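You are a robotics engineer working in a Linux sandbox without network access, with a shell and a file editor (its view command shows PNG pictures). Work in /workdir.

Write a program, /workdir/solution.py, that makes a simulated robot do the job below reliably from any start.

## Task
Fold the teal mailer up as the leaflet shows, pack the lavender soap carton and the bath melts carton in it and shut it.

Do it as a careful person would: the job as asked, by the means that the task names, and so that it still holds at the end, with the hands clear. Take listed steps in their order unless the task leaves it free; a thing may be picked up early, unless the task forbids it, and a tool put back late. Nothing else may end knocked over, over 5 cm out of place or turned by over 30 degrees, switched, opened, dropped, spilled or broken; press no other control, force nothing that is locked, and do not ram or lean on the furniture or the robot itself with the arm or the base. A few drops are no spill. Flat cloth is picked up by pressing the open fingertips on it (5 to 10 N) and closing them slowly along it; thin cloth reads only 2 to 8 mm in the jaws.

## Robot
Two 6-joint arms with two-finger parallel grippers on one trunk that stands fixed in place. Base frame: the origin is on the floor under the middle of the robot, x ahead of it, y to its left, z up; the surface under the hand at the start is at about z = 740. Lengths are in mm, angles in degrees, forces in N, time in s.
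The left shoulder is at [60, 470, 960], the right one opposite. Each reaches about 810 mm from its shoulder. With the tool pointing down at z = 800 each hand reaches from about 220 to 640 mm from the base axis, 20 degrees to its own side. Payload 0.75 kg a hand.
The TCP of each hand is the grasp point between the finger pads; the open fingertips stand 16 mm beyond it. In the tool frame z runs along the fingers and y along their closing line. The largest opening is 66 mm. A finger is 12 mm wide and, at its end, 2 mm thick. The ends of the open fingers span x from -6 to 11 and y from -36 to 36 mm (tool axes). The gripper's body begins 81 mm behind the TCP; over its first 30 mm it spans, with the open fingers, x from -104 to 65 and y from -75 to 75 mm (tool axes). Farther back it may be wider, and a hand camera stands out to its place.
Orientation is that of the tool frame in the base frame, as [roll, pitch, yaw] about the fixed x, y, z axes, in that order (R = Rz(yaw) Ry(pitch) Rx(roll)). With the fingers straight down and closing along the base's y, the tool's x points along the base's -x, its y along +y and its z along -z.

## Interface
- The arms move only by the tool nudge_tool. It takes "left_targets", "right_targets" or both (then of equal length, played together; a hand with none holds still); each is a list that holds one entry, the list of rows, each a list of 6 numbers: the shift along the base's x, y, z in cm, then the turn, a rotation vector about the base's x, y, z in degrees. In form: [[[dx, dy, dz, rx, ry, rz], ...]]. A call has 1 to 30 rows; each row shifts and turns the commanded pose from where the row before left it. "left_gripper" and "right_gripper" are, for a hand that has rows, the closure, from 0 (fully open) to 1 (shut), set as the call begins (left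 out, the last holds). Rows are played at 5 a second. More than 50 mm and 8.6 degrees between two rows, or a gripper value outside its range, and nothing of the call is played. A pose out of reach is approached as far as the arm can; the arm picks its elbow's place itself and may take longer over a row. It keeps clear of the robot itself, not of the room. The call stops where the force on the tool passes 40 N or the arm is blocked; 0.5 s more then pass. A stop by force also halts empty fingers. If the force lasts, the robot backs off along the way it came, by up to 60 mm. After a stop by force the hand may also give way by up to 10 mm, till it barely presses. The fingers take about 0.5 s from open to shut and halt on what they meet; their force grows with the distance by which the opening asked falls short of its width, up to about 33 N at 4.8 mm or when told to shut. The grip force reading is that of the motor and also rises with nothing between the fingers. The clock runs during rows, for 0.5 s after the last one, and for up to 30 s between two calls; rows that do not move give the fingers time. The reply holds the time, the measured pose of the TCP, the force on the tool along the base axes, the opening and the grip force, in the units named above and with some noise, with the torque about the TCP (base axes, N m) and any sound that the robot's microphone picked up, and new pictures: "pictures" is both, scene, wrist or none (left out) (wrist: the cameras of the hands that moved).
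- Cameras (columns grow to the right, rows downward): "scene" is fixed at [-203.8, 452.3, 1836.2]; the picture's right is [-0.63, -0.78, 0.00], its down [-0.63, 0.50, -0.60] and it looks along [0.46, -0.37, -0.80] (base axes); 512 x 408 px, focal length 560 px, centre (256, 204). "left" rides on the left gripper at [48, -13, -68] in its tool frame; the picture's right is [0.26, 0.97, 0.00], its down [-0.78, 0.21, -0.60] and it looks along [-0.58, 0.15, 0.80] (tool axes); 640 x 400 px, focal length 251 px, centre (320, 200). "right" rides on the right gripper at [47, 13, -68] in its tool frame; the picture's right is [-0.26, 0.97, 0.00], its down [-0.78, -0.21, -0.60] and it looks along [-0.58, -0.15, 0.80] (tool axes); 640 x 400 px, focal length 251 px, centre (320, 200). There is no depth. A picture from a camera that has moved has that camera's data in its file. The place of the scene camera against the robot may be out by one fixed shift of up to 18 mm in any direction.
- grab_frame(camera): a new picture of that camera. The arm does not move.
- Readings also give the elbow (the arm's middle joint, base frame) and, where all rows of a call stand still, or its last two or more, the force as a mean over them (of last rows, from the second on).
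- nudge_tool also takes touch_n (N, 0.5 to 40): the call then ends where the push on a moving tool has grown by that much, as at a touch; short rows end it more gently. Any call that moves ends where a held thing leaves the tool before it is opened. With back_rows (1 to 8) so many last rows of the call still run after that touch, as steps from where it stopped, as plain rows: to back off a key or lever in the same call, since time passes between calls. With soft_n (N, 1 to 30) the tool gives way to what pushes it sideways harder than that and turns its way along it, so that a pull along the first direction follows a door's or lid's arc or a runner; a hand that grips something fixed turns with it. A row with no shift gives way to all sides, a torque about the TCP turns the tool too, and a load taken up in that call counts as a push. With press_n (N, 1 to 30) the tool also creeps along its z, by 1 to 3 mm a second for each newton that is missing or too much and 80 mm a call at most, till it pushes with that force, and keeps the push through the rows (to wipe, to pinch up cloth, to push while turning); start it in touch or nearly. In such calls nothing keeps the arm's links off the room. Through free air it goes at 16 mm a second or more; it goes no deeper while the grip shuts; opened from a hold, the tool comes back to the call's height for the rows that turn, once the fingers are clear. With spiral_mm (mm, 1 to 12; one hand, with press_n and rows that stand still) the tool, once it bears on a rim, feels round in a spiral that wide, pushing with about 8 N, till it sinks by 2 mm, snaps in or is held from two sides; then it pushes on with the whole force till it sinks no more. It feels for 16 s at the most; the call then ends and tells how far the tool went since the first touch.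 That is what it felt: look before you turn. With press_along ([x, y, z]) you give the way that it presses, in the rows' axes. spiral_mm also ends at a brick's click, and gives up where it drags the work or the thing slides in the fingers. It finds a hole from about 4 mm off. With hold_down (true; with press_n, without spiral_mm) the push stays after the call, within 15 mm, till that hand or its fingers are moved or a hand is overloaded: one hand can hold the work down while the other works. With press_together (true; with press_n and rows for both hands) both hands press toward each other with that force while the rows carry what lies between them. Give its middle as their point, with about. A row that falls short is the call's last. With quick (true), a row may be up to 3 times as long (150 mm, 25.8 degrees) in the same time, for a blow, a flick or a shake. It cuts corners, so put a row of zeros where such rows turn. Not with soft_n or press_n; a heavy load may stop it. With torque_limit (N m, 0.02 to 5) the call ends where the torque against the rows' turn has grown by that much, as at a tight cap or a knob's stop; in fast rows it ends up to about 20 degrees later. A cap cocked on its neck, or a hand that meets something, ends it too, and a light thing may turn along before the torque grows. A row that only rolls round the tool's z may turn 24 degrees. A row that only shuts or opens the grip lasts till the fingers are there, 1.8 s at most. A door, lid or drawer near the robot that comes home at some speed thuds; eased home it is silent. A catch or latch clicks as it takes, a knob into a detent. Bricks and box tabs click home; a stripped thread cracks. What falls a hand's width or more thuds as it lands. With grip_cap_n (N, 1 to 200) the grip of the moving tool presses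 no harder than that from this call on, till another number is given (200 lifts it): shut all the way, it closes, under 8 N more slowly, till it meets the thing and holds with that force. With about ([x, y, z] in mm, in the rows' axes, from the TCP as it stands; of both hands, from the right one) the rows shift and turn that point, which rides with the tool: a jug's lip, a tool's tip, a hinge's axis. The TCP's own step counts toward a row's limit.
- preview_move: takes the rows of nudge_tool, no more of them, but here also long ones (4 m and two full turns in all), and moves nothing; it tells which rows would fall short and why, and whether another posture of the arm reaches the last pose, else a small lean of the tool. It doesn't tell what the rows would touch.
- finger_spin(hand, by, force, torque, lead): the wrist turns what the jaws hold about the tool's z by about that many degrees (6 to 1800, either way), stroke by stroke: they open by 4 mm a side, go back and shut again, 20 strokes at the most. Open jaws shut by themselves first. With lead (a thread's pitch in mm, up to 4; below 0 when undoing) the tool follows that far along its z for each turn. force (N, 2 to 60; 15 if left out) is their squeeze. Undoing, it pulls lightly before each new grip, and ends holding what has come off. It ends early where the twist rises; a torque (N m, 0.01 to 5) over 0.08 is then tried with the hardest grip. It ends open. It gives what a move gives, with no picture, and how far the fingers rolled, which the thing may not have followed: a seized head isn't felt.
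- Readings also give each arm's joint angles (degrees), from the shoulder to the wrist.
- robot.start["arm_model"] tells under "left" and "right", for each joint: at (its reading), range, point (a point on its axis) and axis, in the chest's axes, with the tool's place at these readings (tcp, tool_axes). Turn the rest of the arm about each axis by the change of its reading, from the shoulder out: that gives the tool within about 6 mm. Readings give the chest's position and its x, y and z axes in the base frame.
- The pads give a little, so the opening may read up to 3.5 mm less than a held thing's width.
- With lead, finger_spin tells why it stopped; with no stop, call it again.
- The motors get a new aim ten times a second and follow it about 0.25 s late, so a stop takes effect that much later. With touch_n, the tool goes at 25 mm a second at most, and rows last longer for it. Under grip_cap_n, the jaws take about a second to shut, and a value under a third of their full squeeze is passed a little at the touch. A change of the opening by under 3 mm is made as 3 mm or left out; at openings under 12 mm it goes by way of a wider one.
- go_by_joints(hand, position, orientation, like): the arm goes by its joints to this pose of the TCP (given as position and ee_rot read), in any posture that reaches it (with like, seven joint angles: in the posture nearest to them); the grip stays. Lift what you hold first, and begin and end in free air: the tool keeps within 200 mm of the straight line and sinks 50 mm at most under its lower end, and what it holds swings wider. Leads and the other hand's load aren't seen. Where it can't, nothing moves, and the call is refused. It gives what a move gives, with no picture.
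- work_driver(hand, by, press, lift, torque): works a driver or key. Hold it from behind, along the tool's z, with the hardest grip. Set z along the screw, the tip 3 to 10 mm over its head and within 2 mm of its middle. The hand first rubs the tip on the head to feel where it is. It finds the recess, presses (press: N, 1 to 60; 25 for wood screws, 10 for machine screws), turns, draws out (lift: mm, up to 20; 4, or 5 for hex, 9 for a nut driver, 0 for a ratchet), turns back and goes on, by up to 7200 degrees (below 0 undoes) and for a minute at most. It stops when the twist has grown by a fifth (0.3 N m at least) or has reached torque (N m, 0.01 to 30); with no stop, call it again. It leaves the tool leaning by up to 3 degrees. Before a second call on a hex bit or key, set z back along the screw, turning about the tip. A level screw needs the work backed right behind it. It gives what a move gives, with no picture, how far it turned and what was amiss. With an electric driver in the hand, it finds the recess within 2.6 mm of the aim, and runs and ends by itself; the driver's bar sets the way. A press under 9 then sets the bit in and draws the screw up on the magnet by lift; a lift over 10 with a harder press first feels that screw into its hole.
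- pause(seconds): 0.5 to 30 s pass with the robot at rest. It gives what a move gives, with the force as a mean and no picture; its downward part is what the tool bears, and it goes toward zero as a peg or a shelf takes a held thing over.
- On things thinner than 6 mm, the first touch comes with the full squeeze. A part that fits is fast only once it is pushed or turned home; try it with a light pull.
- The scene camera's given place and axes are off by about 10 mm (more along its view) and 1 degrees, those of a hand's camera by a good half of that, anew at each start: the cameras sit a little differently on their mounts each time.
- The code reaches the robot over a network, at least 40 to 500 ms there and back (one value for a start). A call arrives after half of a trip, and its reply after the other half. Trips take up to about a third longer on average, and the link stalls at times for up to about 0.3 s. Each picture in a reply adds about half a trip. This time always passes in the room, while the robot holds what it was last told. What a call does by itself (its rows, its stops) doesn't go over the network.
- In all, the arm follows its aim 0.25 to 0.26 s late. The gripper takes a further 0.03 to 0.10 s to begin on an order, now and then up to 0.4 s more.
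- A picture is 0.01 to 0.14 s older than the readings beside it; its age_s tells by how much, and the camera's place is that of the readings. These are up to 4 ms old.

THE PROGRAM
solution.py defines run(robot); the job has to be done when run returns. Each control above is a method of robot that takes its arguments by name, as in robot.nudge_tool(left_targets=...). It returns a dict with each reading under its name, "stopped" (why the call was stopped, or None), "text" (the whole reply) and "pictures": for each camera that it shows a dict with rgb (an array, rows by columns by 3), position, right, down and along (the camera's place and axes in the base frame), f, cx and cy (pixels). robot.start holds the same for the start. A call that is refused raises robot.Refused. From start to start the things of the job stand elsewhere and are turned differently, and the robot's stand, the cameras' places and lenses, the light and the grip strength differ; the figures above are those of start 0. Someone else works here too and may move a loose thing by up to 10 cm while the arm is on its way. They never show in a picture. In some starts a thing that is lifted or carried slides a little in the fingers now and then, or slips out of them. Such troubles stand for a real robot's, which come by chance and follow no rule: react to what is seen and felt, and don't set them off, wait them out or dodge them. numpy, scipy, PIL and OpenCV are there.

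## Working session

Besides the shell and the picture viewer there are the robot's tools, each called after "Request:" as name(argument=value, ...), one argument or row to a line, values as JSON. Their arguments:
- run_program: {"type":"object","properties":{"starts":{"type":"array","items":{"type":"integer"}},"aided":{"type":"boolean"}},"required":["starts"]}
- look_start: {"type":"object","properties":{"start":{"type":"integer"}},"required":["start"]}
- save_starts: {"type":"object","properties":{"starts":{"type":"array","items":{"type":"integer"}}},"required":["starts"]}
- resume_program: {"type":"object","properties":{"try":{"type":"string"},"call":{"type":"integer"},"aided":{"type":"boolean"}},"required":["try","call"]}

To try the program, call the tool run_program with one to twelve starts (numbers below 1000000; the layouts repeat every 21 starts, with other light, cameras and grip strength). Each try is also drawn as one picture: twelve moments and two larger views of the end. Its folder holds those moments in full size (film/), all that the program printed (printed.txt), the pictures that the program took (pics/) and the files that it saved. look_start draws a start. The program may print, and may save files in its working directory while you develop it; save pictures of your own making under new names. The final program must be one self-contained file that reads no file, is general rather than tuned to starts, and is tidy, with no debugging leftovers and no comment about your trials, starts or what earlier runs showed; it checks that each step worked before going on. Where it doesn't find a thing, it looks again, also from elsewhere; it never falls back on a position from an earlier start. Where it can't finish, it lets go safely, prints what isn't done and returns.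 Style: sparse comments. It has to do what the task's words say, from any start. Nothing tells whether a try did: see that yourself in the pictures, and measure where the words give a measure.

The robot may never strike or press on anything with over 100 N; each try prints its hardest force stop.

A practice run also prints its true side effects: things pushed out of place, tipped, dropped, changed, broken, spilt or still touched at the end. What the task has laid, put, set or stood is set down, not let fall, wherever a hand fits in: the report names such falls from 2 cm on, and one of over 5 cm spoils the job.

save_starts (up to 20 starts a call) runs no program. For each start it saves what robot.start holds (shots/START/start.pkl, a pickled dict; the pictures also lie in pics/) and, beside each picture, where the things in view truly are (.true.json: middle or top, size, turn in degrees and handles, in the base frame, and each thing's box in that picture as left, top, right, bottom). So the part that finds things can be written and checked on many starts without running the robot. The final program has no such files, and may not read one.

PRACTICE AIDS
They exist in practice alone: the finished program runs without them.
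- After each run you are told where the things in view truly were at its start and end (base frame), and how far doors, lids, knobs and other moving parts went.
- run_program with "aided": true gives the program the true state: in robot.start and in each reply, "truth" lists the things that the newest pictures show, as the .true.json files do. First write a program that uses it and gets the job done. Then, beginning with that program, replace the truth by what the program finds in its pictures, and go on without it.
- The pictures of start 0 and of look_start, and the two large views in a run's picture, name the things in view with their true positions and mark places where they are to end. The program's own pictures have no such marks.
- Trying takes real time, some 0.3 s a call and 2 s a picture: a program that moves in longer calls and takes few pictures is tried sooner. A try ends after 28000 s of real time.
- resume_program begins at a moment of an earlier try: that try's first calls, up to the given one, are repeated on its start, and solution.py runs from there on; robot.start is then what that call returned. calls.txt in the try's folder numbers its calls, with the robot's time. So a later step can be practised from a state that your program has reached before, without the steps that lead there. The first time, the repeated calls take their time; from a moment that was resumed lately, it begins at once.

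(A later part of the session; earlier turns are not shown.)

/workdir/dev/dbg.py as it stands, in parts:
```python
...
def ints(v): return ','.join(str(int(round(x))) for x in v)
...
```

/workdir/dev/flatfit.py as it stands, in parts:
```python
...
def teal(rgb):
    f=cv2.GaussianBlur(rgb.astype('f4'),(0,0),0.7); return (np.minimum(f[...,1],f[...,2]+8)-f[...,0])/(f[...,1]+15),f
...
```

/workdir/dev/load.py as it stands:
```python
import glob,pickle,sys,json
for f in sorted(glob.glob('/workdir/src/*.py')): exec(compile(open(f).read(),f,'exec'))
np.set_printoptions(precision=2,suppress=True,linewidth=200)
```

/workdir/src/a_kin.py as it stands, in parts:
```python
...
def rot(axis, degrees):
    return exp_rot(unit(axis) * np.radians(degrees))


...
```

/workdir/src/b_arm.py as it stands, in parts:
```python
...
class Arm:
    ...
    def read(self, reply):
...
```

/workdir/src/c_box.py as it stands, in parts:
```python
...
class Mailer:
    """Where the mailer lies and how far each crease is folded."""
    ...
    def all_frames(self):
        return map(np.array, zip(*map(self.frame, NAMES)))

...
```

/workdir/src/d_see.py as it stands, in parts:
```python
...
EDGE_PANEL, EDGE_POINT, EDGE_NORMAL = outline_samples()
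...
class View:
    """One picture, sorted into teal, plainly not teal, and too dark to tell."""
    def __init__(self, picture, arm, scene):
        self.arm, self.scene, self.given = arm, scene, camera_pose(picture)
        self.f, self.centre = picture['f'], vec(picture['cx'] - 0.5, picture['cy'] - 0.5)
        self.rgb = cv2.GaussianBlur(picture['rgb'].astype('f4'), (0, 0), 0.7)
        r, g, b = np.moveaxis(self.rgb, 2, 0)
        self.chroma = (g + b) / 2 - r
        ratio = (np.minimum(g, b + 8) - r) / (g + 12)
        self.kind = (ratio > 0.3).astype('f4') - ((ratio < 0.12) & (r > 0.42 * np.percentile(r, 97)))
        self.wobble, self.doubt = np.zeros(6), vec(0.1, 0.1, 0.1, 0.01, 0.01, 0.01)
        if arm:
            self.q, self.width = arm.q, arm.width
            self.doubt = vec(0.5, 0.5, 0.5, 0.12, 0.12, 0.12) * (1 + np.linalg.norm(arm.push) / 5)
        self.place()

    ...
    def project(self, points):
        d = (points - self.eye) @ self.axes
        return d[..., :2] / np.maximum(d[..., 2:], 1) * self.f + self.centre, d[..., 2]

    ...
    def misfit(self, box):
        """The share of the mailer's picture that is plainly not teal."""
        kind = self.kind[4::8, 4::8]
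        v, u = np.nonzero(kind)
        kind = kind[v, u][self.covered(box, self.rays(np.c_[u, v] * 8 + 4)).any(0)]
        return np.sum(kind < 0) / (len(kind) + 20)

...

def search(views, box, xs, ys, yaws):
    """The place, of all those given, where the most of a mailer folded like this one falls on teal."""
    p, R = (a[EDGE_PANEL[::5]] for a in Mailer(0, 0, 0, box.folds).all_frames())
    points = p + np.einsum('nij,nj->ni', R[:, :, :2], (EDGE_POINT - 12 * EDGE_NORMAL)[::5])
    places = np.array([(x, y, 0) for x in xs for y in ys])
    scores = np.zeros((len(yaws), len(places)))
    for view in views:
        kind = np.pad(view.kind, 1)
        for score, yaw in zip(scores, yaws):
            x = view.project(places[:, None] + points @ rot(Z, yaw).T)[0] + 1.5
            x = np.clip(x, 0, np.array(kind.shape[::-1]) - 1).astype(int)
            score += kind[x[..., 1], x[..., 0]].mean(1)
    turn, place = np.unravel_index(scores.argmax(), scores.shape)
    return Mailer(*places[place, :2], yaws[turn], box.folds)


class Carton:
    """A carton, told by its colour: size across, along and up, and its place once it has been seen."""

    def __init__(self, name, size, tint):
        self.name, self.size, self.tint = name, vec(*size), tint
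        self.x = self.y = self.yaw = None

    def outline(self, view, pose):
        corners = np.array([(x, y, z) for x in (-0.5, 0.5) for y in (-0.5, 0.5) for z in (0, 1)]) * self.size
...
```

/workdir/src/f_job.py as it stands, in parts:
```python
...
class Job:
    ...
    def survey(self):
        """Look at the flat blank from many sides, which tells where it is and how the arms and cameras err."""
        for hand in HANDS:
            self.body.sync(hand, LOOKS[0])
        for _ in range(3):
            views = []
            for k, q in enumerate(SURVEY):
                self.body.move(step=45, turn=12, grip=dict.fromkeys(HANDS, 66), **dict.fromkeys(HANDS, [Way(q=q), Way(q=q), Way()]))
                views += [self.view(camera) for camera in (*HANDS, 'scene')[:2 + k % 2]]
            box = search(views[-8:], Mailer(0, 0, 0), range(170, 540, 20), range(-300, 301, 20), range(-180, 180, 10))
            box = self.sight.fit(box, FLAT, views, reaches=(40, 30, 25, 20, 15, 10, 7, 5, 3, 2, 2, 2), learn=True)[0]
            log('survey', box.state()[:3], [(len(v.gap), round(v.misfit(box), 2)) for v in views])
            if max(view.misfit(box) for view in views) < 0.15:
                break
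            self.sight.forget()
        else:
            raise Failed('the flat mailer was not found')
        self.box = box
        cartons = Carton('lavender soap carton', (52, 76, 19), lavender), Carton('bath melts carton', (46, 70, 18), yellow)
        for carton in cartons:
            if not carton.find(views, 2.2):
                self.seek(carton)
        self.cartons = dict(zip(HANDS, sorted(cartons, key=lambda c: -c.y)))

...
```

Request:
run_program(
  starts=[2,3,4,11,13,19],
  aided=true,
)

```text
start 2: the program ran to its end; ended at 196 s after 92 calls; force stops 0; side effects: none; picture: runs/074_start2/film.png
truly, at the start (base frame, mm): teal mailer middle [350.0, -44.0, 741.0], turned 26.0 degrees; lavender soap carton middle [589.0, 337.0, 749.0], turned -71.0 degrees; teal mailer inside top [348.0, -40.0, 743.0], turned 26.0 degrees; bath melts carton middle [415.0, -281.0, 749.0], turned 41.0 degrees; teal mailer front wall middle [389.0, -122.0, 741.0], turned to 0.0 degrees (shut 90.0, open 0.0); teal mailer right lid wing middle [367.0, 160.0, 741.0], turned to 0.0 degrees (shut 90.0, open 0.0); teal mailer left front ear middle [285.0, -172.0, 741.0], turned to -0.0 degrees (shut 90.0, open 0.0); teal mailer right back ear middle [415.0, 85.0, 741.0], turned to 0.0 degrees (shut 90.0, open 0.0); teal mailer lid middle [273.0, 113.0, 741.0], turned to -0.0 degrees (shut 90.0, open 0.0); teal mailer back wall middle [311.0, 35.0, 741.0], turned to -0.0 degrees (shut 90.0, open 0.0); teal mailer right front ear middle [491.0, -71.0, 741.0], turned to -0.0 degrees (shut 90.0, open 0.0); teal mailer left outer wall middle [238.0, -99.0, 741.0], turned to -0.0 degrees (shut 90.0, open 0.0); teal mailer right outer wall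 middle [462.0, 12.0, 741.0], turned to -0.0 degrees (shut 90.0, open 0.0); teal mailer tuck flap middle [236.0, 187.0, 741.0], turned to -0.0 degrees (shut 90.0, open 0.0); teal mailer right wall top middle [493.0, 27.0, 741.0], turned to 0.0 degrees (shut 90.0, open 0.0); teal mailer right inner wall middle [524.0, 42.0, 741.0], turned to 0.0 degrees (shut 90.0, open 0.0)
truly, at the end (base frame, mm): teal mailer middle [350.0, -44.0, 741.0], turned 26.0 degrees; lavender soap carton middle [589.0, 337.0, 749.0], turned -71.0 degrees; teal mailer inside top [348.0, -40.0, 743.0], turned 26.0 degrees; bath melts carton middle [415.0, -281.0, 749.0], turned 41.0 degrees; teal mailer right lid wing middle [367.0, 160.0, 741.0], turned to 0.0 degrees (shut 90.0, open 0.0); teal mailer left front ear middle [285.0, -172.0, 741.0], turned to -0.0 degrees (shut 90.0, open 0.0); teal mailer front wall middle [389.0, -122.0, 741.0], turned to 0.0 degrees (shut 90.0, open 0.0); teal mailer tuck flap middle [236.0, 187.0, 741.0], turned to -0.0 degrees (shut 90.0, open 0.0); teal mailer lid middle [273.0, 113.0, 741.0], turned to -0.0 degrees (shut 90.0, open 0.0); teal mailer right back ear middle [415.0, 85.0, 741.0], turned to 0.0 degrees (shut 90.0, open 0.0); teal mailer left outer wall middle [238.0, -99.0, 741.0], turned to -0.0 degrees (shut 90.0, open 0.0); teal mailer left wall top middle [206.0, -114.0, 741.0], turned to -0.0 degrees (shut 90.0, open 0.0); teal mailer back wall middle [311.0, 35.0, 741.0], turned to -0.0 degrees (shut 90.0, open 0.0); teal mailer left inner wall middle [176.0, -129.0, 741.0], turned to -0.0 degrees (shut 90.0, open 0.0); teal mailer right front ear middle [491.0, -71.0, 741.0], turned to -0.0 degrees (shut 90.0, open 0.0); teal mailer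 left lid wing middle [178.0, 67.0, 741.0], turned to 0.0 degrees (shut 90.0, open 0.0)
truly, parts that move: teal mailer front wall turns from 90 (shut) to 0 (open) degrees: 0 at the start, 0 to 0 on the way, 0 at the end; teal mailer right lid wing turns from 90 (shut) to 0 (open) degrees: 0 at the start, 0 to 0 on the way, 0 at the end; teal mailer left front ear turns from 90 (shut) to 0 (open) degrees: -0 at the start, -0 to -0 on the way, -0 at the end; teal mailer right back ear turns from 90 (shut) to 0 (open) degrees: 0 at the start, 0 to 0 on the way, 0 at the end; teal mailer lid turns from 90 (shut) to 0 (open) degrees: -0 at the start, -0 to -0 on the way, -0 at the end; teal mailer back wall turns from 90 (shut) to 0 (open) degrees: -0 at the start, -0 to -0 on the way, -0 at the end; teal mailer right front ear turns from 90 (shut) to 0 (open) degrees: -0 at the start, -0 to -0 on the way, -0 at the end; teal mailer left outer wall turns from 90 (shut) to 0 (open) degrees: -0 at the start, -0 to -0 on the way, -0 at the end

start 3: the program ran to its end; ended at 196 s after 92 calls; force stops 0; side effects: none; picture: runs/074_start3/film.png
truly, at the start (base frame, mm): teal mailer middle [303.0, 68.0, 741.0], turned -90.0 degrees; lavender soap carton middle [456.0, 439.0, 749.0], turned -54.0 degrees; teal mailer inside top [307.0, 68.0, 743.0], turned -90.0 degrees; bath melts carton middle [558.0, -111.0, 749.0], turned 90.0 degrees; teal mailer right back ear middle [390.0, -47.0, 741.0], turned to 0.0 degrees (shut 90.0, open 0.0); teal mailer right outer wall middle [303.0, -57.0, 741.0], turned to -0.0 degrees (shut 90.0, open 0.0); teal mailer right wall top middle [303.0, -92.0, 741.0], turned to 0.0 degrees (shut 90.0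, open 0.0); teal mailer right inner wall middle [303.0, -126.0, 741.0], turned to 0.0 degrees (shut 90.0, open 0.0); teal mailer right lid wing middle [478.0, -37.0, 741.0], turned to 0.0 degrees (shut 90.0, open 0.0); teal mailer back wall middle [391.0, 68.0, 741.0], turned to -0.0 degrees (shut 90.0, open 0.0); teal mailer right front ear middle [216.0, -47.0, 741.0], turned to -0.0 degrees (shut 90.0, open 0.0); teal mailer lid middle [477.0, 68.0, 741.0], turned to -0.0 degrees (shut 90.0, open 0.0); teal mailer front wall middle [215.0, 68.0, 741.0], turned to 0.0 degrees (shut 90.0, open 0.0); teal mailer left inner wall middle [303.0, 262.0, 741.0], turned to 0.0 degrees (shut 90.0, open 0.0); teal mailer left wall top middle [303.0, 228.0, 741.0], turned to 0.0 degrees (shut 90.0, open 0.0); teal mailer left back ear middle [389.0, 183.0, 741.0], turned to 0.0 degrees (shut 90.0, open 0.0)
truly, at the end (base frame, mm): teal mailer middle [303.0, 68.0, 741.0], turned -90.0 degrees; lavender soap carton middle [456.0, 439.0, 749.0], turned -54.0 degrees; teal mailer inside top [307.0, 68.0, 743.0], turned -90.0 degrees; bath melts carton middle [558.0, -111.0, 749.0], turned 90.0 degrees; teal mailer left outer wall middle [303.0, 193.0, 741.0], turned to -0.0 degrees (shut 90.0, open 0.0); teal mailer left wall top middle [303.0, 228.0, 741.0], turned to 0.0 degrees (shut 90.0, open 0.0); teal mailer left back ear middle [389.0, 183.0, 741.0], turned to 0.0 degrees (shut 90.0, open 0.0); teal mailer left inner wall middle [303.0, 262.0, 741.0], turned to 0.0 degrees (shut 90.0, open 0.0); teal mailer right inner wall middle [303.0, -126.0, 741.0], turned to 0.0 degrees (shut 90.0, open 0.0); teal mailer left front ear middle [216.0, 183.0, 741.0], turned to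 -0.0 degrees (shut 90.0, open 0.0); teal mailer right wall top middle [303.0, -92.0, 741.0], turned to 0.0 degrees (shut 90.0, open 0.0); teal mailer left lid wing middle [478.0, 173.0, 741.0], turned to 0.0 degrees (shut 90.0, open 0.0); teal mailer back wall middle [391.0, 68.0, 741.0], turned to -0.0 degrees (shut 90.0, open 0.0); teal mailer right outer wall middle [303.0, -57.0, 741.0], turned to -0.0 degrees (shut 90.0, open 0.0); teal mailer right back ear middle [390.0, -47.0, 741.0], turned to 0.0 degrees (shut 90.0, open 0.0); teal mailer front wall middle [215.0, 68.0, 741.0], turned to 0.0 degrees (shut 90.0, open 0.0)
truly, parts that move: teal mailer right back ear turns from 90 (shut) to 0 (open) degrees: 0 at the start, 0 to 0 on the way, 0 at the end; teal mailer right outer wall turns from 90 (shut) to 0 (open) degrees: -0 at the start, -0 to -0 on the way, -0 at the end; teal mailer right wall top turns from 90 (shut) to 0 (open) degrees: 0 at the start, 0 to 0 on the way, 0 at the end; teal mailer right inner wall turns from 90 (shut) to 0 (open) degrees: 0 at the start, 0 to 0 on the way, 0 at the end; teal mailer right lid wing turns from 90 (shut) to 0 (open) degrees: 0 at the start, 0 to 0 on the way, 0 at the end; teal mailer back wall turns from 90 (shut) to 0 (open) degrees: -0 at the start, -0 to -0 on the way, -0 at the end; teal mailer right front ear turns from 90 (shut) to 0 (open) degrees: -0 at the start, -0 to -0 on the way, -0 at the end; teal mailer lid turns from 90 (shut) to 0 (open) degrees: -0 at the start, -0 to -0 on the way, -0 at the end

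start 4: the program ran to its end; ended at 315 s after 181 calls; force stops 0; side effects: none; picture: runs/074_start4/film.png
truly, at the start (base frame, mm): teal mailer middle [394.0, -86.0, 741.0], turned 53.0 degrees; lavender soap carton middle [581.0, 403.0, 749.0], turned -7.0 degrees; teal mailer inside top [391.0, -84.0, 743.0], turned 53.0 degrees; bath melts carton middle [595.0, -174.0, 749.0], turned -72.0 degrees; teal mailer right lid wing middle [317.0, 102.0, 741.0], turned to 0.0 degrees (shut 90.0, open 0.0); teal mailer right back ear middle [393.0, 57.0, 741.0], turned to 0.0 degrees (shut 90.0, open 0.0); teal mailer right inner wall middle [510.0, 69.0, 741.0], turned to 0.0 degrees (shut 90.0, open 0.0); teal mailer right wall top middle [489.0, 42.0, 741.0], turned to 0.0 degrees (shut 90.0, open 0.0); teal mailer left outer wall middle [319.0, -187.0, 741.0], turned to -0.0 degrees (shut 90.0, open 0.0); teal mailer left wall top middle [299.0, -215.0, 741.0], turned to 0.0 degrees (shut 90.0, open 0.0); teal mailer right outer wall middle [469.0, 14.0, 741.0], turned to -0.0 degrees (shut 90.0, open 0.0); teal mailer left back ear middle [256.0, -127.0, 741.0], turned to 0.0 degrees (shut 90.0, open 0.0); teal mailer left inner wall middle [278.0, -242.0, 741.0], turned to 0.0 degrees (shut 90.0, open 0.0); teal mailer left front ear middle [395.0, -230.0, 741.0], turned to -0.0 degrees (shut 90.0, open 0.0); teal mailer lid middle [254.0, 18.0, 741.0], turned to -0.0 degrees (shut 90.0, open 0.0); teal mailer back wall middle [323.0, -34.0, 741.0], turned to -0.0 degrees (shut 90.0, open 0.0)
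truly, at the end (base frame, mm): teal mailer middle [311.0, -32.0, 742.0], turned -110.0 degrees; lavender soap carton middle [353.0, 408.0, 749.0], turned -50.0 degrees; teal mailer inside top [315.0, -34.0, 743.0], turned -110.0 degrees; bath melts carton middle [353.0, -416.0, 749.0], turned -130.0 degrees; teal mailer left inner wall middle [377.0, 150.0, 742.0], turned to 0.0 degrees (shut 90.0, open 0.0); teal mailer left wall top middle [365.0, 118.0, 742.0], turned to 0.1 degrees (shut 90.0, open 0.0); teal mailer right back ear middle [354.0, -170.0, 742.0], turned to 0.0 degrees (shut 90.0, open 0.0); teal mailer left outer wall middle [354.0, 85.0, 741.0], turned to -0.0 degrees (shut 90.0, open 0.0); teal mailer left front ear middle [269.0, 105.0, 742.0], turned to 0.0 degrees (shut 90.0, open 0.0); teal mailer right outer wall middle [269.0, -150.0, 742.0], turned to 0.0 degrees (shut 90.0, open 0.0); teal mailer right wall top middle [257.0, -183.0, 742.0], turned to 0.1 degrees (shut 90.0, open 0.0); teal mailer right inner wall middle [246.0, -215.0, 742.0], turned to 0.0 degrees (shut 90.0, open 0.0); teal mailer right lid wing middle [440.0, -191.0, 742.0], turned to 0.0 degrees (shut 90.0, open 0.0); teal mailer back wall middle [394.0, -62.0, 741.0], turned to -0.0 degrees (shut 90.0, open 0.0); teal mailer left back ear middle [432.0, 46.0, 742.0], turned to 0.1 degrees (shut 90.0, open 0.0); teal mailer right front ear middle [191.0, -111.0, 742.0], turned to 0.0 degrees (shut 90.0, open 0.0)
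truly, parts that move: teal mailer right lid wing turns from 90 (shut) to 0 (open) degrees: 0 at the start, 0 to 0 on the way, 0 at the end; teal mailer right back ear turns from 90 (shut) to 0 (open) degrees: 0 at the start, 0 to 0.1 on the way, 0 at the end; teal mailer right inner wall turns from 90 (shut) to 0 (open) degrees: 0 at the start, 0 to 0 on the way, 0 at the end; teal mailer right wall top turns from 90 (shut) to 0 (open) degrees: 0 at the start, 0 to 0.1 on the way, 0.1 at the end; teal mailer left outer wall turns from 90 (shut) to 0 (open) degrees: -0 at the start, -0 to -0 on the way, -0 at the end; teal mailer left wall top turns from 90 (shut) to 0 (open) degrees: 0 at the start, 0 to 0.1 on the way, 0.1 at the end; teal mailer right outer wall turns from 90 (shut) to 0 (open) degrees: -0 at the start, -0 to 0.1 on the way, 0 at the end; teal mailer left back ear turns from 90 (shut) to 0 (open) degrees: 0 at the start, 0 to 0.1 on the way, 0.1 at the end

start 11: the program ran to its end; ended at 178 s after 99 calls; force stops 0; side effects: none; picture: runs/074_start11/film.png
truly, at the start (base frame, mm): teal mailer middle [346.0, -169.0, 741.0], turned -109.0 degrees; lavender soap carton middle [397.0, 188.0, 749.0], turned -5.0 degrees; teal mailer inside top [350.0, -170.0, 743.0], turned -109.0 degrees; bath melts carton middle [397.0, -433.0, 749.0], turned 5.0 degrees; teal mailer left front ear middle [301.0, -32.0, 741.0], turned to -0.0 degrees (shut 90.0, open 0.0); teal mailer left outer wall middle [386.0, -51.0, 741.0], turned to -0.0 degrees (shut 90.0, open 0.0); teal mailer left wall top middle [398.0, -18.0, 741.0], turned to 0.0 degrees (shut 90.0, open 0.0); teal mailer left inner wall middle [409.0, 15.0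, 741.0], turned to 0.0 degrees (shut 90.0, open 0.0); teal mailer front wall middle [263.0, -140.0, 741.0], turned to 0.0 degrees (shut 90.0, open 0.0); teal mailer left back ear middle [465.0, -88.0, 741.0], turned to 0.0 degrees (shut 90.0, open 0.0); teal mailer back wall middle [429.0, -198.0, 741.0], turned to -0.0 degrees (shut 90.0, open 0.0); teal mailer right front ear middle [226.0, -249.0, 741.0], turned to -0.0 degrees (shut 90.0, open 0.0); teal mailer right inner wall middle [282.0, -352.0, 741.0], turned to 0.0 degrees (shut 90.0, open 0.0); teal mailer right wall top middle [294.0, -320.0, 741.0], turned to 0.0 degrees (shut 90.0, open 0.0); teal mailer right back ear middle [390.0, -306.0, 741.0], turned to 0.0 degrees (shut 90.0, open 0.0); teal mailer right outer wall middle [305.0, -287.0, 741.0], turned to -0.0 degrees (shut 90.0, open 0.0)
truly, at the end (base frame, mm): teal mailer middle [323.0, -38.0, 742.0], turned -115.0 degrees; lavender soap carton middle [352.0, 407.0, 749.0], turned 130.0 degrees; teal mailer inside top [326.0, -39.0, 743.0], turned -115.0 degrees; bath melts carton middle [350.0, -469.0, 749.0], turned 51.0 degrees; teal mailer right back ear middle [353.0, -179.0, 742.0], turned to 0.0 degrees (shut 90.0, open 0.0); teal mailer left inner wall middle [404.0, 138.0, 742.0], turned to 0.1 degrees (shut 90.0, open 0.0); teal mailer left front ear middle [292.0, 103.0, 742.0], turned to 0.0 degrees (shut 90.0, open 0.0); teal mailer left wall top middle [390.0, 107.0, 742.0], turned to -0.0 degrees (shut 90.0, open 0.0); teal mailer right outer wall middle [270.0, -151.0, 742.0], turned to 0.0 degrees (shut 90.0, open 0.0); teal mailer right wall top middle [255.0, -183.0, 742.0], turned to -0.0 degrees (shut 90.0, open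 0.0); teal mailer left outer wall middle [375.0, 76.0, 742.0], turned to 0.0 degrees (shut 90.0, open 0.0); teal mailer right lid wing middle [437.0, -207.0, 742.0], turned to 0.0 degrees (shut 90.0, open 0.0); teal mailer right inner wall middle [241.0, -214.0, 742.0], turned to 0.0 degrees (shut 90.0, open 0.0); teal mailer back wall middle [403.0, -75.0, 742.0], turned to -0.0 degrees (shut 90.0, open 0.0); teal mailer lid middle [481.0, -111.0, 741.0], turned to 0.0 degrees (shut 90.0, open 0.0); teal mailer right front ear middle [196.0, -106.0, 742.0], turned to 0.0 degrees (shut 90.0, open 0.0)
truly, parts that move: teal mailer left front ear turns from 90 (shut) to 0 (open) degrees: -0 at the start, -0 to -0 on the way, 0 at the end; teal mailer left outer wall turns from 90 (shut) to 0 (open) degrees: -0 at the start, -0 to -0 on the way, 0 at the end; teal mailer left wall top turns from 90 (shut) to 0 (open) degrees: 0 at the start, -0.1 to 0.2 on the way, -0 at the end; teal mailer left inner wall turns from 90 (shut) to 0 (open) degrees: 0 at the start, 0 to 0.1 on the way, 0.1 at the end; teal mailer front wall turns from 90 (shut) to 0 (open) degrees: 0 at the start, 0 to 0 on the way, 0 at the end; teal mailer left back ear turns from 90 (shut) to 0 (open) degrees: 0 at the start, 0 to 0 on the way, 0 at the end; teal mailer back wall turns from 90 (shut) to 0 (open) degrees: -0 at the start, -0 to -0 on the way, -0 at the end; teal mailer right front ear turns from 90 (shut) to 0 (open) degrees: -0 at the start, -0 to -0 on the way, 0 at the end

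start 13: the program ran to its end; ended at 158 s after 89 calls; force stops 0; side effects: none; picture: runs/074_start13/film.png
truly, at the start (base frame, mm): teal mailer middle [323.0, 162.0, 741.0], turned -89.0 degrees; lavender soap carton middle [576.0, 294.0, 749.0], turned 135.0 degrees; teal mailer inside top [327.0, 162.0, 743.0], turned -89.0 degrees; bath melts carton middle [495.0, -261.0, 749.0], turned 167.0 degrees; teal mailer left inner wall middle [320.0, 356.0, 741.0], turned to -0.0 degrees (shut 90.0, open 0.0); teal mailer left wall top middle [320.0, 322.0, 741.0], turned to -0.0 degrees (shut 90.0, open 0.0); teal mailer left back ear middle [408.0, 279.0, 742.0], turned to 0.0 degrees (shut 90.0, open 0.0); teal mailer left outer wall middle [321.0, 287.0, 741.0], turned to -0.0 degrees (shut 90.0, open 0.0); teal mailer right inner wall middle [326.0, -32.0, 741.0], turned to 0.0 degrees (shut 90.0, open 0.0); teal mailer right wall top middle [325.0, 2.0, 741.0], turned to 0.0 degrees (shut 90.0, open 0.0); teal mailer right outer wall middle [325.0, 37.0, 741.0], turned to 0.0 degrees (shut 90.0, open 0.0); teal mailer right front ear middle [238.0, 46.0, 741.0], turned to -0.0 degrees (shut 90.0, open 0.0); teal mailer left lid wing middle [496.0, 270.0, 741.0], turned to -0.0 degrees (shut 90.0, open 0.0); teal mailer left front ear middle [234.0, 276.0, 741.0], turned to -0.0 degrees (shut 90.0, open 0.0); teal mailer right back ear middle [411.0, 49.0, 741.0], turned to -0.0 degrees (shut 90.0, open 0.0); teal mailer back wall middle [411.0, 164.0, 741.0], turned to 0.0 degrees (shut 90.0, open 0.0)
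truly, at the end (base frame, mm): teal mailer middle [316.0, -13.0, 742.0], turned -112.0 degrees; lavender soap carton middle [348.0, 467.0, 749.0], turned -50.0 degrees; teal mailer inside top [320.0, -15.0, 743.0], turned -112.0 degrees; bath melts carton middle [342.0, -412.0, 749.0], turned 50.0 degrees; teal mailer right back ear middle [354.0, -152.0, 742.0], turned to 0.0 degrees (shut 90.0, open 0.0); teal mailer left inner wall middle [388.0, 167.0, 742.0], turned to 0.0 degrees (shut 90.0, open 0.0); teal mailer left wall top middle [375.0, 135.0, 742.0], turned to 0.2 degrees (shut 90.0, open 0.0); teal mailer right wall top middle [257.0, -162.0, 742.0], turned to 0.0 degrees (shut 90.0, open 0.0); teal mailer right lid wing middle [439.0, -176.0, 742.0], turned to 0.0 degrees (shut 90.0, open 0.0); teal mailer right inner wall middle [244.0, -194.0, 742.0], turned to 0.0 degrees (shut 90.0, open 0.0); teal mailer right outer wall middle [270.0, -130.0, 742.0], turned to 0.0 degrees (shut 90.0, open 0.0); teal mailer left outer wall middle [362.0, 103.0, 741.0], turned to -0.0 degrees (shut 90.0, open 0.0); teal mailer left front ear middle [278.0, 125.0, 742.0], turned to 0.1 degrees (shut 90.0, open 0.0); teal mailer back wall middle [398.0, -46.0, 742.0], turned to -0.0 degrees (shut 90.0, open 0.0); teal mailer left back ear middle [439.0, 61.0, 742.0], turned to 0.0 degrees (shut 90.0, open 0.0); teal mailer lid middle [478.0, -78.0, 741.0], turned to 0.0 degrees (shut 90.0, open 0.0)
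truly, parts that move: teal mailer left inner wall turns from 90 (shut) to 0 (open) degrees: -0 at the start, -0 to -0 on the way, 0 at the end; teal mailer left wall top turns from 90 (shut) to 0 (open) degrees: -0 at the start, -0 to 0.2 on the way, 0.2 at the end; teal mailer left back ear turns from 90 (shut) to 0 (open) degrees: 0 at the start, 0 to 0 on the way, 0 at the end; teal mailer left outer wall turns from 90 (shut) to 0 (open) degrees: -0 at the start, -0 to -0 on the way, -0 at the end; teal mailer right inner wall turns from 90 (shut) to 0 (open) degrees: 0 at the start, 0 to 0 on the way, 0 at the end; teal mailer right wall top turns from 90 (shut) to 0 (open) degrees: 0 at the start, 0 to 0 on the way, 0 at the end; teal mailer right outer wall turns from 90 (shut) to 0 (open) degrees: 0 at the start, 0 to 0 on the way, 0 at the end; teal mailer right front ear turns from 90 (shut) to 0 (open) degrees: -0 at the start, -0 to -0 on the way, 0 at the end

start 19: the program ran to its end; ended at 193 s after 92 calls; force stops 0; side effects: none; picture: runs/074_start19/film.png
truly, at the start (base frame, mm): teal mailer middle [295.0, -127.0, 741.0], turned -102.0 degrees; lavender soap carton middle [327.0, 265.0, 749.0], turned 107.0 degrees; teal mailer inside top [299.0, -128.0, 743.0], turned -102.0 degrees; bath melts carton middle [518.0, -425.0, 749.0], turned 53.0 degrees; teal mailer left inner wall middle [335.0, 63.0, 741.0], turned to 0.0 degrees (shut 90.0, open 0.0); teal mailer left wall top middle [328.0, 29.0, 741.0], turned to 0.0 degrees (shut 90.0, open 0.0); teal mailer left outer wall middle [321.0, -5.0, 741.0], turned to -0.0 degrees (shut 90.0, open 0.0); teal mailer left back ear middle [403.0, -33.0, 741.0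], turned to 0.0 degrees (shut 90.0, open 0.0); teal mailer left front ear middle [234.0, 4.0, 741.0], turned to -0.0 degrees (shut 90.0, open 0.0); teal mailer left lid wing middle [488.0, -61.0, 741.0], turned to 0.0 degrees (shut 90.0, open 0.0); teal mailer back wall middle [381.0, -145.0, 741.0], turned to -0.0 degrees (shut 90.0, open 0.0); teal mailer right back ear middle [355.0, -257.0, 741.0], turned to 0.0 degrees (shut 90.0, open 0.0); teal mailer front wall middle [209.0, -109.0, 741.0], turned to 0.0 degrees (shut 90.0, open 0.0); teal mailer right lid wing middle [444.0, -266.0, 741.0], turned to 0.0 degrees (shut 90.0, open 0.0); teal mailer right outer wall middle [269.0, -249.0, 741.0], turned to -0.0 degrees (shut 90.0, open 0.0); teal mailer right wall top middle [261.0, -283.0, 741.0], turned to 0.0 degrees (shut 90.0, open 0.0)
truly, at the end (base frame, mm): teal mailer middle [295.0, -127.0, 741.0], turned -102.0 degrees; lavender soap carton middle [327.0, 265.0, 749.0], turned 107.0 degrees; teal mailer inside top [299.0, -128.0, 743.0], turned -102.0 degrees; bath melts carton middle [518.0, -425.0, 749.0], turned 53.0 degrees; teal mailer right back ear middle [355.0, -257.0, 741.0], turned to 0.0 degrees (shut 90.0, open 0.0); teal mailer back wall middle [381.0, -145.0, 741.0], turned to -0.0 degrees (shut 90.0, open 0.0); teal mailer right outer wall middle [269.0, -249.0, 741.0], turned to -0.0 degrees (shut 90.0, open 0.0); teal mailer right wall top middle [261.0, -283.0, 741.0], turned to 0.0 degrees (shut 90.0, open 0.0); teal mailer right lid wing middle [444.0, -266.0, 741.0], turned to 0.0 degrees (shut 90.0, open 0.0); teal mailer lid middle [465.0, -163.0, 741.0], turned to -0.0 degrees (shut 90.0, open 0.0); teal mailer right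 inner wall middle [254.0, -317.0, 741.0], turned to 0.0 degrees (shut 90.0, open 0.0); teal mailer left inner wall middle [335.0, 63.0, 741.0], turned to 0.0 degrees (shut 90.0, open 0.0); teal mailer front wall middle [209.0, -109.0, 741.0], turned to 0.0 degrees (shut 90.0, open 0.0); teal mailer left wall top middle [328.0, 29.0, 741.0], turned to 0.0 degrees (shut 90.0, open 0.0); teal mailer left back ear middle [403.0, -33.0, 741.0], turned to 0.0 degrees (shut 90.0, open 0.0); teal mailer left outer wall middle [321.0, -5.0, 741.0], turned to -0.0 degrees (shut 90.0, open 0.0)
truly, parts that move: teal mailer left inner wall turns from 90 (shut) to 0 (open) degrees: 0 at the start, 0 to 0 on the way, 0 at the end; teal mailer left wall top turns from 90 (shut) to 0 (open) degrees: 0 at the start, 0 to 0 on the way, 0 at the end; teal mailer left outer wall turns from 90 (shut) to 0 (open) degrees: -0 at the start, -0 to -0 on the way, -0 at the end; teal mailer left back ear turns from 90 (shut) to 0 (open) degrees: 0 at the start, 0 to 0 on the way, 0 at the end; teal mailer left front ear turns from 90 (shut) to 0 (open) degrees: -0 at the start, -0 to -0 on the way, -0 at the end; teal mailer left lid wing turns from 90 (shut) to 0 (open) degrees: 0 at the start, 0 to 0 on the way, 0 at the end; teal mailer back wall turns from 90 (shut) to 0 (open) degrees: -0 at the start, -0 to -0 on the way, -0 at the end; teal mailer right back ear turns from 90 (shut) to 0 (open) degrees: 0 at the start, 0 to 0 on the way, 0 at the end
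```

```bash
cd /workdir; for d in runs/074*; do echo $d; cut -c1-260 $d/log.txt; done
```

```text
runs/074_start11
survey [ 342.3 -168.  -109. ] [(42, np.float64(0.0)), (91, np.float64(0.01)), (0, np.float64(0.0)), (105, np.float64(0.0)), (212, np.float64(0.0)), (118, np.float64(0.01)), (162, np.float64(0.0)), (273, np.float64(0.0)), (69, np.float64(0.01)), (174, np.float6
gauge [-3.7  1.   0. ] [  0.1   0.1   0.1  -0.7   1.2   1.1   0.7   0.6   1.1   1.5   7.9  -3.5  -0.2  -0.3  -0.2  -0.1  -0.2   0.2   0.7   0.6   0.7   0.1  -0.3   0.6  -2.1  -1.2  -1.9   0.5   0.1   0.1 -12.2  -3.8   9.3
  -0.    0.2  -0.1]
[('lavender soap carton', 393, 189, 175), ('bath melts carton', 395, -436, 6)]
#32 63s == survey  | 346,-169 -109.0   
CHECKPOINT survey 32 62.8
   carton [393.  189.2  -5.1] [-0.1 -1.1 -0.6]
#41 83s gripped 51.7 l:e-1,-1,0 F1,0,5 | 346,-169 -109.0   
parked [348.  408.5 129.9]
   carton [ 394.6 -433.5    5.4] [-0.4  2.3 -0.7]
   carton [ 394.9 -433.2    4.1] [-0.9 -1.1  0.6]
#60 118s gripped 45.2 r:e-1,-1,-1 F1,0,3 | 346,-169 -109.0   
parked [ 346.7 -471.5   47.8]
   loc [-0.  -0.4  0.1] sd [2.  2.1 0.3] [273, 135, 215] 
#77 142s == park  | 346,-169 -109.0   
CHECKPOINT park 77 141.6
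#92 169s dragged l:e2,3,0 F3,-5,9 r:e0,-1,0 F0,-6,9 | 323,-38 -115.0   
   loc [-0.1  0.2  0.1] sd [2.  2.1 0.3] [214, 180, 245] 
#99 177s == p1  | 323,-38 -115.0   
CHECKPOINT p1 99 176.8
runs/074_start13
survey [328.2 163.6 -88.9] [(108, np.float64(0.0)), (82, np.float64(0.0)), (123, np.float64(0.01)), (27, np.float64(0.0)), (192, np.float64(0.0)), (148, np.float64(0.01)), (103, np.float64(0.0)), (82, np.float64(0.0)), (239, np.float64(0.0)), (158, np.float64(
gauge [5.2 1.6 0.1] [ -0.7   0.3  -0.6   1.1  -0.3   2.7  -0.1   0.7  -0.5   4.2   0.9  -3.1  -0.3  -0.2  -0.3   0.3  -0.   -0.2  -0.4  -2.   -1.7  -0.2   0.1  -1.4   2.4  -2.    1.9   0.    0.4  -0.1   4.4 -11.6  -1.6
  -0.6  -0.5  -0. ]
[('lavender soap carton', 583, 296, 135), ('bath melts carton', 503, -258, 164)]
#32 57s == survey  | 323,162 -89.0   
CHECKPOINT survey 32 57.3
   carton [580.4 296.8 -44.2] [-3.1  1.3 -1.3]
#41 77s gripped 51.5 l:e-1,1,-1 F2,-1,4 | 323,162 -89.0   
parked [351.5 469.  130. ]
   carton [ 501.8 -259.1  166.5] [-0.6 -0.1  1.4]
#57 102s gripped 45.1 r:e-1,-1,-1 F0,-1,4 | 322,162 -89.0   
parked [ 349.7 -411.8   49.9]
   loc [ 0.1 -0.1  0.2] sd [2.  2.1 0.3] [154, 210, 262] 
#68 121s == park  | 322,162 -89.0   
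CHECKPOINT park 68 121.3
#82 148s dragged l:e1,-2,0 F-2,6,9 r:e0,-3,-1 F2,4,8 | 316,-14 -112.0   
   loc [ 0.7 -1.1  0.6] sd [2.  2.1 0.3] [204, 192, 219] 
#89 158s == p1  | 316,-13 -112.0   
CHECKPOINT p1 89 157.8
runs/074_start19
survey [ 296.4 -124.7 -101.5] [(58, np.float64(0.0)), (83, np.float64(0.0)), (42, np.float64(0.0)), (91, np.float64(0.01)), (145, np.float64(0.22)), (113, np.float64(0.0)), (154, np.float64(0.0)), (207, np.float64(0.0)), (96, np.float64(0.0)), (167, np.float64
survey [ 296.3 -124.7 -101.5] [(66, np.float64(0.0)), (84, np.float64(0.0)), (41, np.float64(0.0)), (87, np.float64(0.01)), (145, np.float64(0.24)), (112, np.float64(0.0)), (154, np.float64(0.0)), (208, np.float64(0.0)), (97, np.float64(0.0)), (166, np.float64
survey [ 296.3 -124.8 -101.6] [(55, np.float64(0.0)), (85, np.float64(0.0)), (42, np.float64(0.0)), (88, np.float64(0.01)), (145, np.float64(0.22)), (113, np.float64(0.0)), (157, np.float64(0.0)), (206, np.float64(0.0)), (97, np.float64(0.0)), (167, np.float64
EXC Failed('the flat mailer was not found') main:1455 survey:1422 survey:706
runs/074_start2
survey [358.1  31.1 137.2] [(7, np.float64(0.07)), (12, np.float64(0.07)), (7, np.float64(0.03)), (7, np.float64(0.13)), (8, np.float64(0.05)), (27, np.float64(0.11)), (6, np.float64(0.11)), (27, np.float64(0.14)), (28, np.float64(0.01)), (20, np.float64(0.08)
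survey [350.9  21.3 129.2] [(12, np.float64(0.07)), (16, np.float64(0.06)), (9, np.float64(0.04)), (12, np.float64(0.13)), (6, np.float64(0.05)), (25, np.float64(0.07)), (8, np.float64(0.09)), (41, np.float64(0.12)), (31, np.float64(0.01)), (19, np.float64(0.0
survey [355.1  24.5 137. ] [(12, np.float64(0.05)), (18, np.float64(0.06)), (9, np.float64(0.03)), (6, np.float64(0.14)), (9, np.float64(0.04)), (24, np.float64(0.08)), (6, np.float64(0.11)), (23, np.float64(0.13)), (26, np.float64(0.01)), (18, np.float64(0.07
EXC Failed('the flat mailer was not found') main:1455 survey:1422 survey:706
runs/074_start3
survey [305.2  65.1 -90.5] [(93, np.float64(0.01)), (62, np.float64(0.0)), (55, np.float64(0.01)), (56, np.float64(0.0)), (166, np.float64(0.21)), (141, np.float64(0.0)), (115, np.float64(0.0)), (119, np.float64(0.0)), (219, np.float64(0.0)), (197, np.float64(
survey [305.5  65.2 -90.5] [(98, np.float64(0.01)), (62, np.float64(0.0)), (54, np.float64(0.01)), (53, np.float64(0.0)), (164, np.float64(0.2)), (140, np.float64(0.0)), (119, np.float64(0.0)), (119, np.float64(0.0)), (220, np.float64(0.0)), (197, np.float64(0
survey [305.   65.2 -90.5] [(99, np.float64(0.0)), (62, np.float64(0.0)), (55, np.float64(0.01)), (52, np.float64(0.0)), (165, np.float64(0.21)), (138, np.float64(0.0)), (118, np.float64(0.0)), (119, np.float64(0.0)), (221, np.float64(0.0)), (197, np.float64(0
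EXC Failed('the flat mailer was not found') main:1455 survey:1422 survey:706
runs/074_start4
survey [392.6 -83.5  53.5] [(78, np.float64(0.0)), (104, np.float64(0.01)), (47, np.float64(0.0)), (68, np.float64(0.01)), (156, np.float64(0.07)), (113, np.float64(0.0)), (143, np.float64(0.01)), (178, np.float64(0.0)), (128, np.float64(0.01)), (157, np.float
gauge [-1.4  2.5  0.5] [ 0.5  0.   0.5 -2.6  0.   0.4 -0.1  0.   0.9  4.3  1.3 -7.9 -0.3  0.7 -0.1 -0.6 -0.2  0.4  2.3  0.2 -1.3  0.2  0.1  2.   6.5  1.7 -2.2 -0.3  0.2 -0.1 -2.1 -2.2  1.8 -0.2  0.   0.3]
[('lavender soap carton', 579, 410, 171), ('bath melts carton', 595, -170, 107)]
#32 62s == survey  | 394,-86 53.0   
CHECKPOINT survey 32 62.5
   carton [577.4 407.1  -6.6] [-1.2 -4.1  0.5]
   carton [577.7 406.4 173.5] [ 0.9 -1.8 -0.6]
#45 94s gripped 51.7 l:e0,1,-1 F0,-1,3 | 394,-86 53.0   
parked [349.3 410.2 130.1]
   carton [ 592.8 -171.2  108.1] [-0.8 -0.   0.4]
#57 117s gripped 45.2 r:e-2,-2,-4 F-3,-2,2 | 394,-86 53.0   
parked [ 351.6 -413.6   49.5]
   loc [ 0.1 -0.  -0.1] sd [2.  2.2 0.3] [185, 164, 159] 
#68 136s == park  | 394,-86 53.0   
CHECKPOINT park 68 135.7
#83 161s dragged l:e7,4,-1 F-4,3,5 r:e-5,3,0 F4,-1,6 | 368,-79 17.0   
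   loc [ 0.2  0.5 -0.4] sd [2.  2.2 0.3] [166, 203, 128] 
#107 196s dragged l:e6,4,-1 F-5,3,6 r:e-5,3,0 F5,0,6 | 353,-63 -11.0   
   loc [0.4 0.7 0.2] sd [2.  2.1 0.3] [205, 184, 159] 
#130 234s dragged l:e5,4,0 F-5,3,8 r:e-4,1,0 F5,0,6 | 324,-25 -44.0   
   loc [ 0.2  0.6 -0.4] sd [2.  2.1 0.3] [201, 200, 157] 
#151 271s dragged l:e2,0,0 F-2,5,7 r:e-2,-2,0 F6,2,9 | 278,-12 -80.0   
   loc [ 0.1  0.8 -0.8] sd [2.  2.  0.3] [170, 189, 159] 
#174 305s dragged l:e3,2,0 F-5,4,8 r:e-1,-4,0 F5,4,7 | 312,-32 -110.0   
   loc [ 0.7  0.4 -0.2] sd [2.  2.1 0.3] [175, 181, 151] 
#181 314s == p1  | 311,-32 -110.0   
CHECKPOINT p1 181 313.7
```

```bash
cd /workdir; cat > dev/t_kind.py <<'E'
exec(open('/workdir/dev/t_cal.py').read().split('for st,')[0])
from PIL import Image
tiles=[]
for f in sys.argv[1:]:
    p=json.load(open(f[:-3]+'json')); p['rgb']=np.array(Image.open(f).convert('RGB')); v=View(p,None,np.zeros(6))
    k=np.zeros_like(p['rgb']); k[v.kind>0]=(0,200,200); k[v.kind<0]=(230,200,150)
    tiles.append(np.vstack([cv2.resize(x,(400,280)) for x in (p['rgb'],k)]))
n=4
while len(tiles)%n: tiles.append(tiles[0]*0)
cv2.imwrite('tmp/m.png',np.vstack([np.hstack(tiles[i:i+n]) for i in range(0,len(tiles),n)])[...,::-1])
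E
ls runs/074_start3/pics | grep png | head -12 | tr '\n' ' '; python3 dev/t_kind.py $(ls runs/074_start3/pics/*scene.png | sed -n 2p) $(ls runs/074_start19/pics/*scene.png | sed -n 2p) $(ls runs/074_start2/pics/*left.png | sed -n '3p;9p') $(ls runs/074_start4/pics/*right.png | sed -n '4p;9p') shots/8/pics/000_scene.png shots/14/pics/000_scene.png
```

```text
000_left.png 000_right.png 000_scene.png 005_left.png 006_right.png 010_left.png 011_right.png 012_scene.png 015_left.png 016_right.png 019_left.png 020_right.png 
```

View /workdir/tmp/m.png

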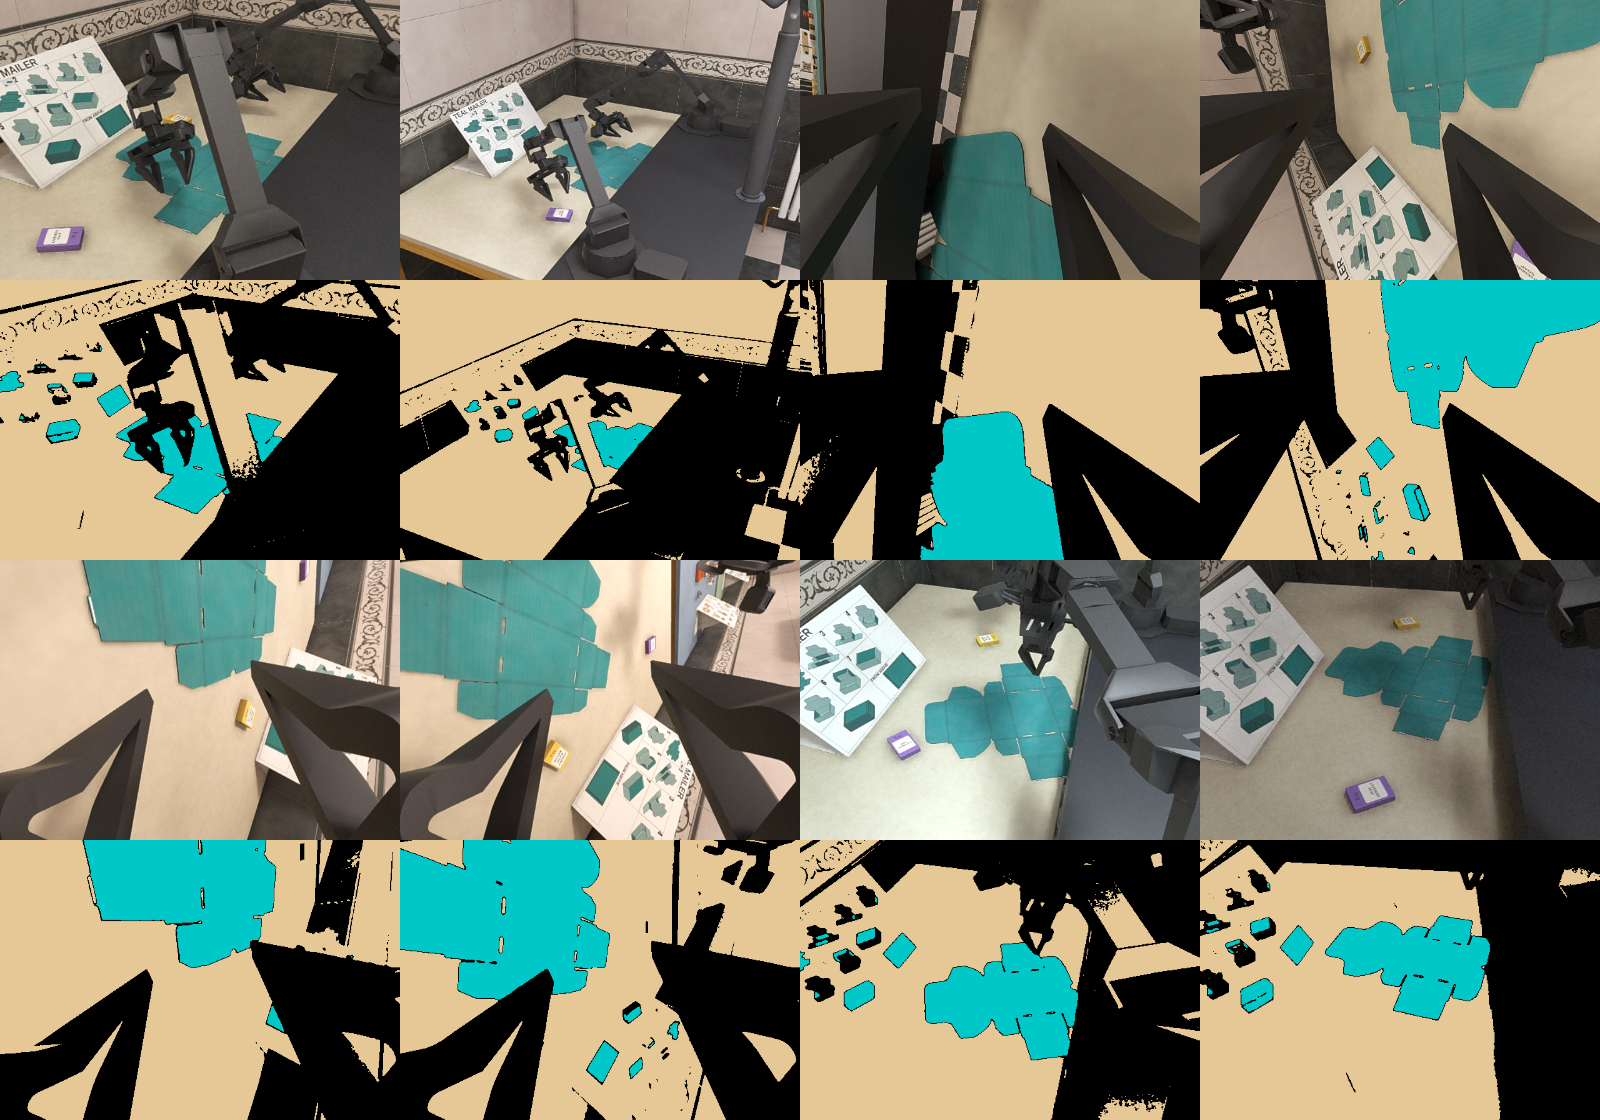

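```bash
cd /workdir; python3 - <<'E'
s=open('src/d_see.py').read()
s=s.replace('''        self.kind = (ratio > 0.3).astype('f4') - ((ratio < 0.12) & (r > 0.42 * np.percentile(r, 97)))
''','''        light, warmth = r / np.percentile(r, 97), (r + g - 2 * b) / (r + g + 10)
        table = (light > 0.38) & (warmth > np.percentile(warmth[light > 0.6], 70) - 0.1)
        self.kind = (ratio > 0.3).astype('f4') - ((ratio < 0.12) & (table | (light > 0.75)))
''')
a=s.index("def search"); b=s.index("class Carton")
s=s[:a]+'''def search(views, box, xs, ys, yaws):
    """The place, of all those given, where the most of a mailer folded like this one falls on teal."""
    p, R = (a[EDGE_PANEL[::5]] for a in Mailer(0, 0, 0, box.folds).all_frames())
    points = p + np.einsum('nij,nj->ni', R[:, :, :2], (EDGE_POINT - 12 * EDGE_NORMAL)[::5])
    places, scores = np.array([(x, y, 0) for x in xs for y in ys]), []
    kinds = [np.pad(view.kind, 1) for view in views]
    for yaw in yaws:
        votes = []
        for view, kind in zip(views, kinds):
            x = view.project(places[:, None] + points @ rot(Z, yaw).T)[0] + 1.5
            x = np.clip(x, 0, np.array(kind.shape[::-1]) - 1).astype(int)
            votes.append(kind[x[..., 1], x[..., 0]])
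        scores.append(np.mean(np.sum(votes, 0) / (np.abs(votes).sum(0) + 0.1), 1))
    turn, place = np.unravel_index(np.argmax(scores), (len(yaws), len(places)))
    return Mailer(*places[place, :2], yaws[turn], box.folds)


'''+s[b:]
open('src/d_see.py','w').write(s)
s=open('src/f_job.py').read()
s=s.replace("[(len(v.gap), round(v.misfit(box), 2)) for v in views])","ints(len(v.gap) for v in views), ints(100 * v.misfit(box) for v in views))")
open('src/f_job.py','w').write(s)
E
python3 dev/t_find.py | cut -c1-60 | tr '\n' ';' | sed 's/\[(.[^;]*;/;/g'; echo; python3 dev/t_kind.py $(ls runs/074_start3/pics/*scene.png | sed -n 2p) $(ls runs/074_start19/pics/*scene.png | sed -n 2p) runs/061*/pics/{472_left,496_left}.png  shots/8/pics/000_scene.png shots/14/pics/000_scene.png runs/054*/pics/311_right.png runs/061*/pics/515_right.png
```

```text
0 0.6s [14. -1. -4.] [-5.3 -1.9  0.2] ;1 0.6s [15. 16. -3.] [-3.8 -1.4  0.2] ;2 0.6s [20.  4.  4.] [ -5.8 -13.7   0.4] ;3 0.6s [ 7. 12.  0.] [-3.9 -0.3  0.5] ;4 0.6s [ -4. -14.  -3.] [0.3 4.5 0.2] ;5 0.6s [ -6. -17.   3.] [ 1.  -1.7 -0.1] ;6 0.8s [ -6. -21.   4.] [ 1.8 -3.1  0.1] ;7 0.6s [10.  9.  2.] [-1.8  5.5  0.8] ;8 0.6s [ -9. -17.  -5.] [-1.8 -2.7 -0.8] ;9 0.6s [ -6. -26.   3.] [-1.  -2.4 -0.4] ;10 0.6s [-15.   5.  -3.] [-11.9   4.2  -0.7] ;11 0.6s [ 4.  9. -1.] [ 0.9  0.4 -0.2] ;12 0.6s [  2. -31.   6.] [-8.8  6.1 -0.8] ;13 0.6s [-13.  18.  -1.] [ 2.4  9.3 -0.3] ;14 0.6s [  2. -10.   1.] [ 2.8 -1.  -0.6] ;15 0.6s [ 2. 21. -4.] [ 5.2 -4.3 -0.2] ;16 0.6s [-17.   5.   2.] [-3.3  7.4 -1.9] ;17 0.6s [-38.   0.   0.] [ 1.8 -0.2 -0.1] ;18 0.6s [ 18. -24.  -3.] [-2.8 -3.3 -0. ] ;19 0.6s [ 55. -33. 112.] [ 48.7 -28.2 109.2] ;20 0.6s [ 14. -21.  -1.] [ 0.9  3.4 -0.4] ;
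```

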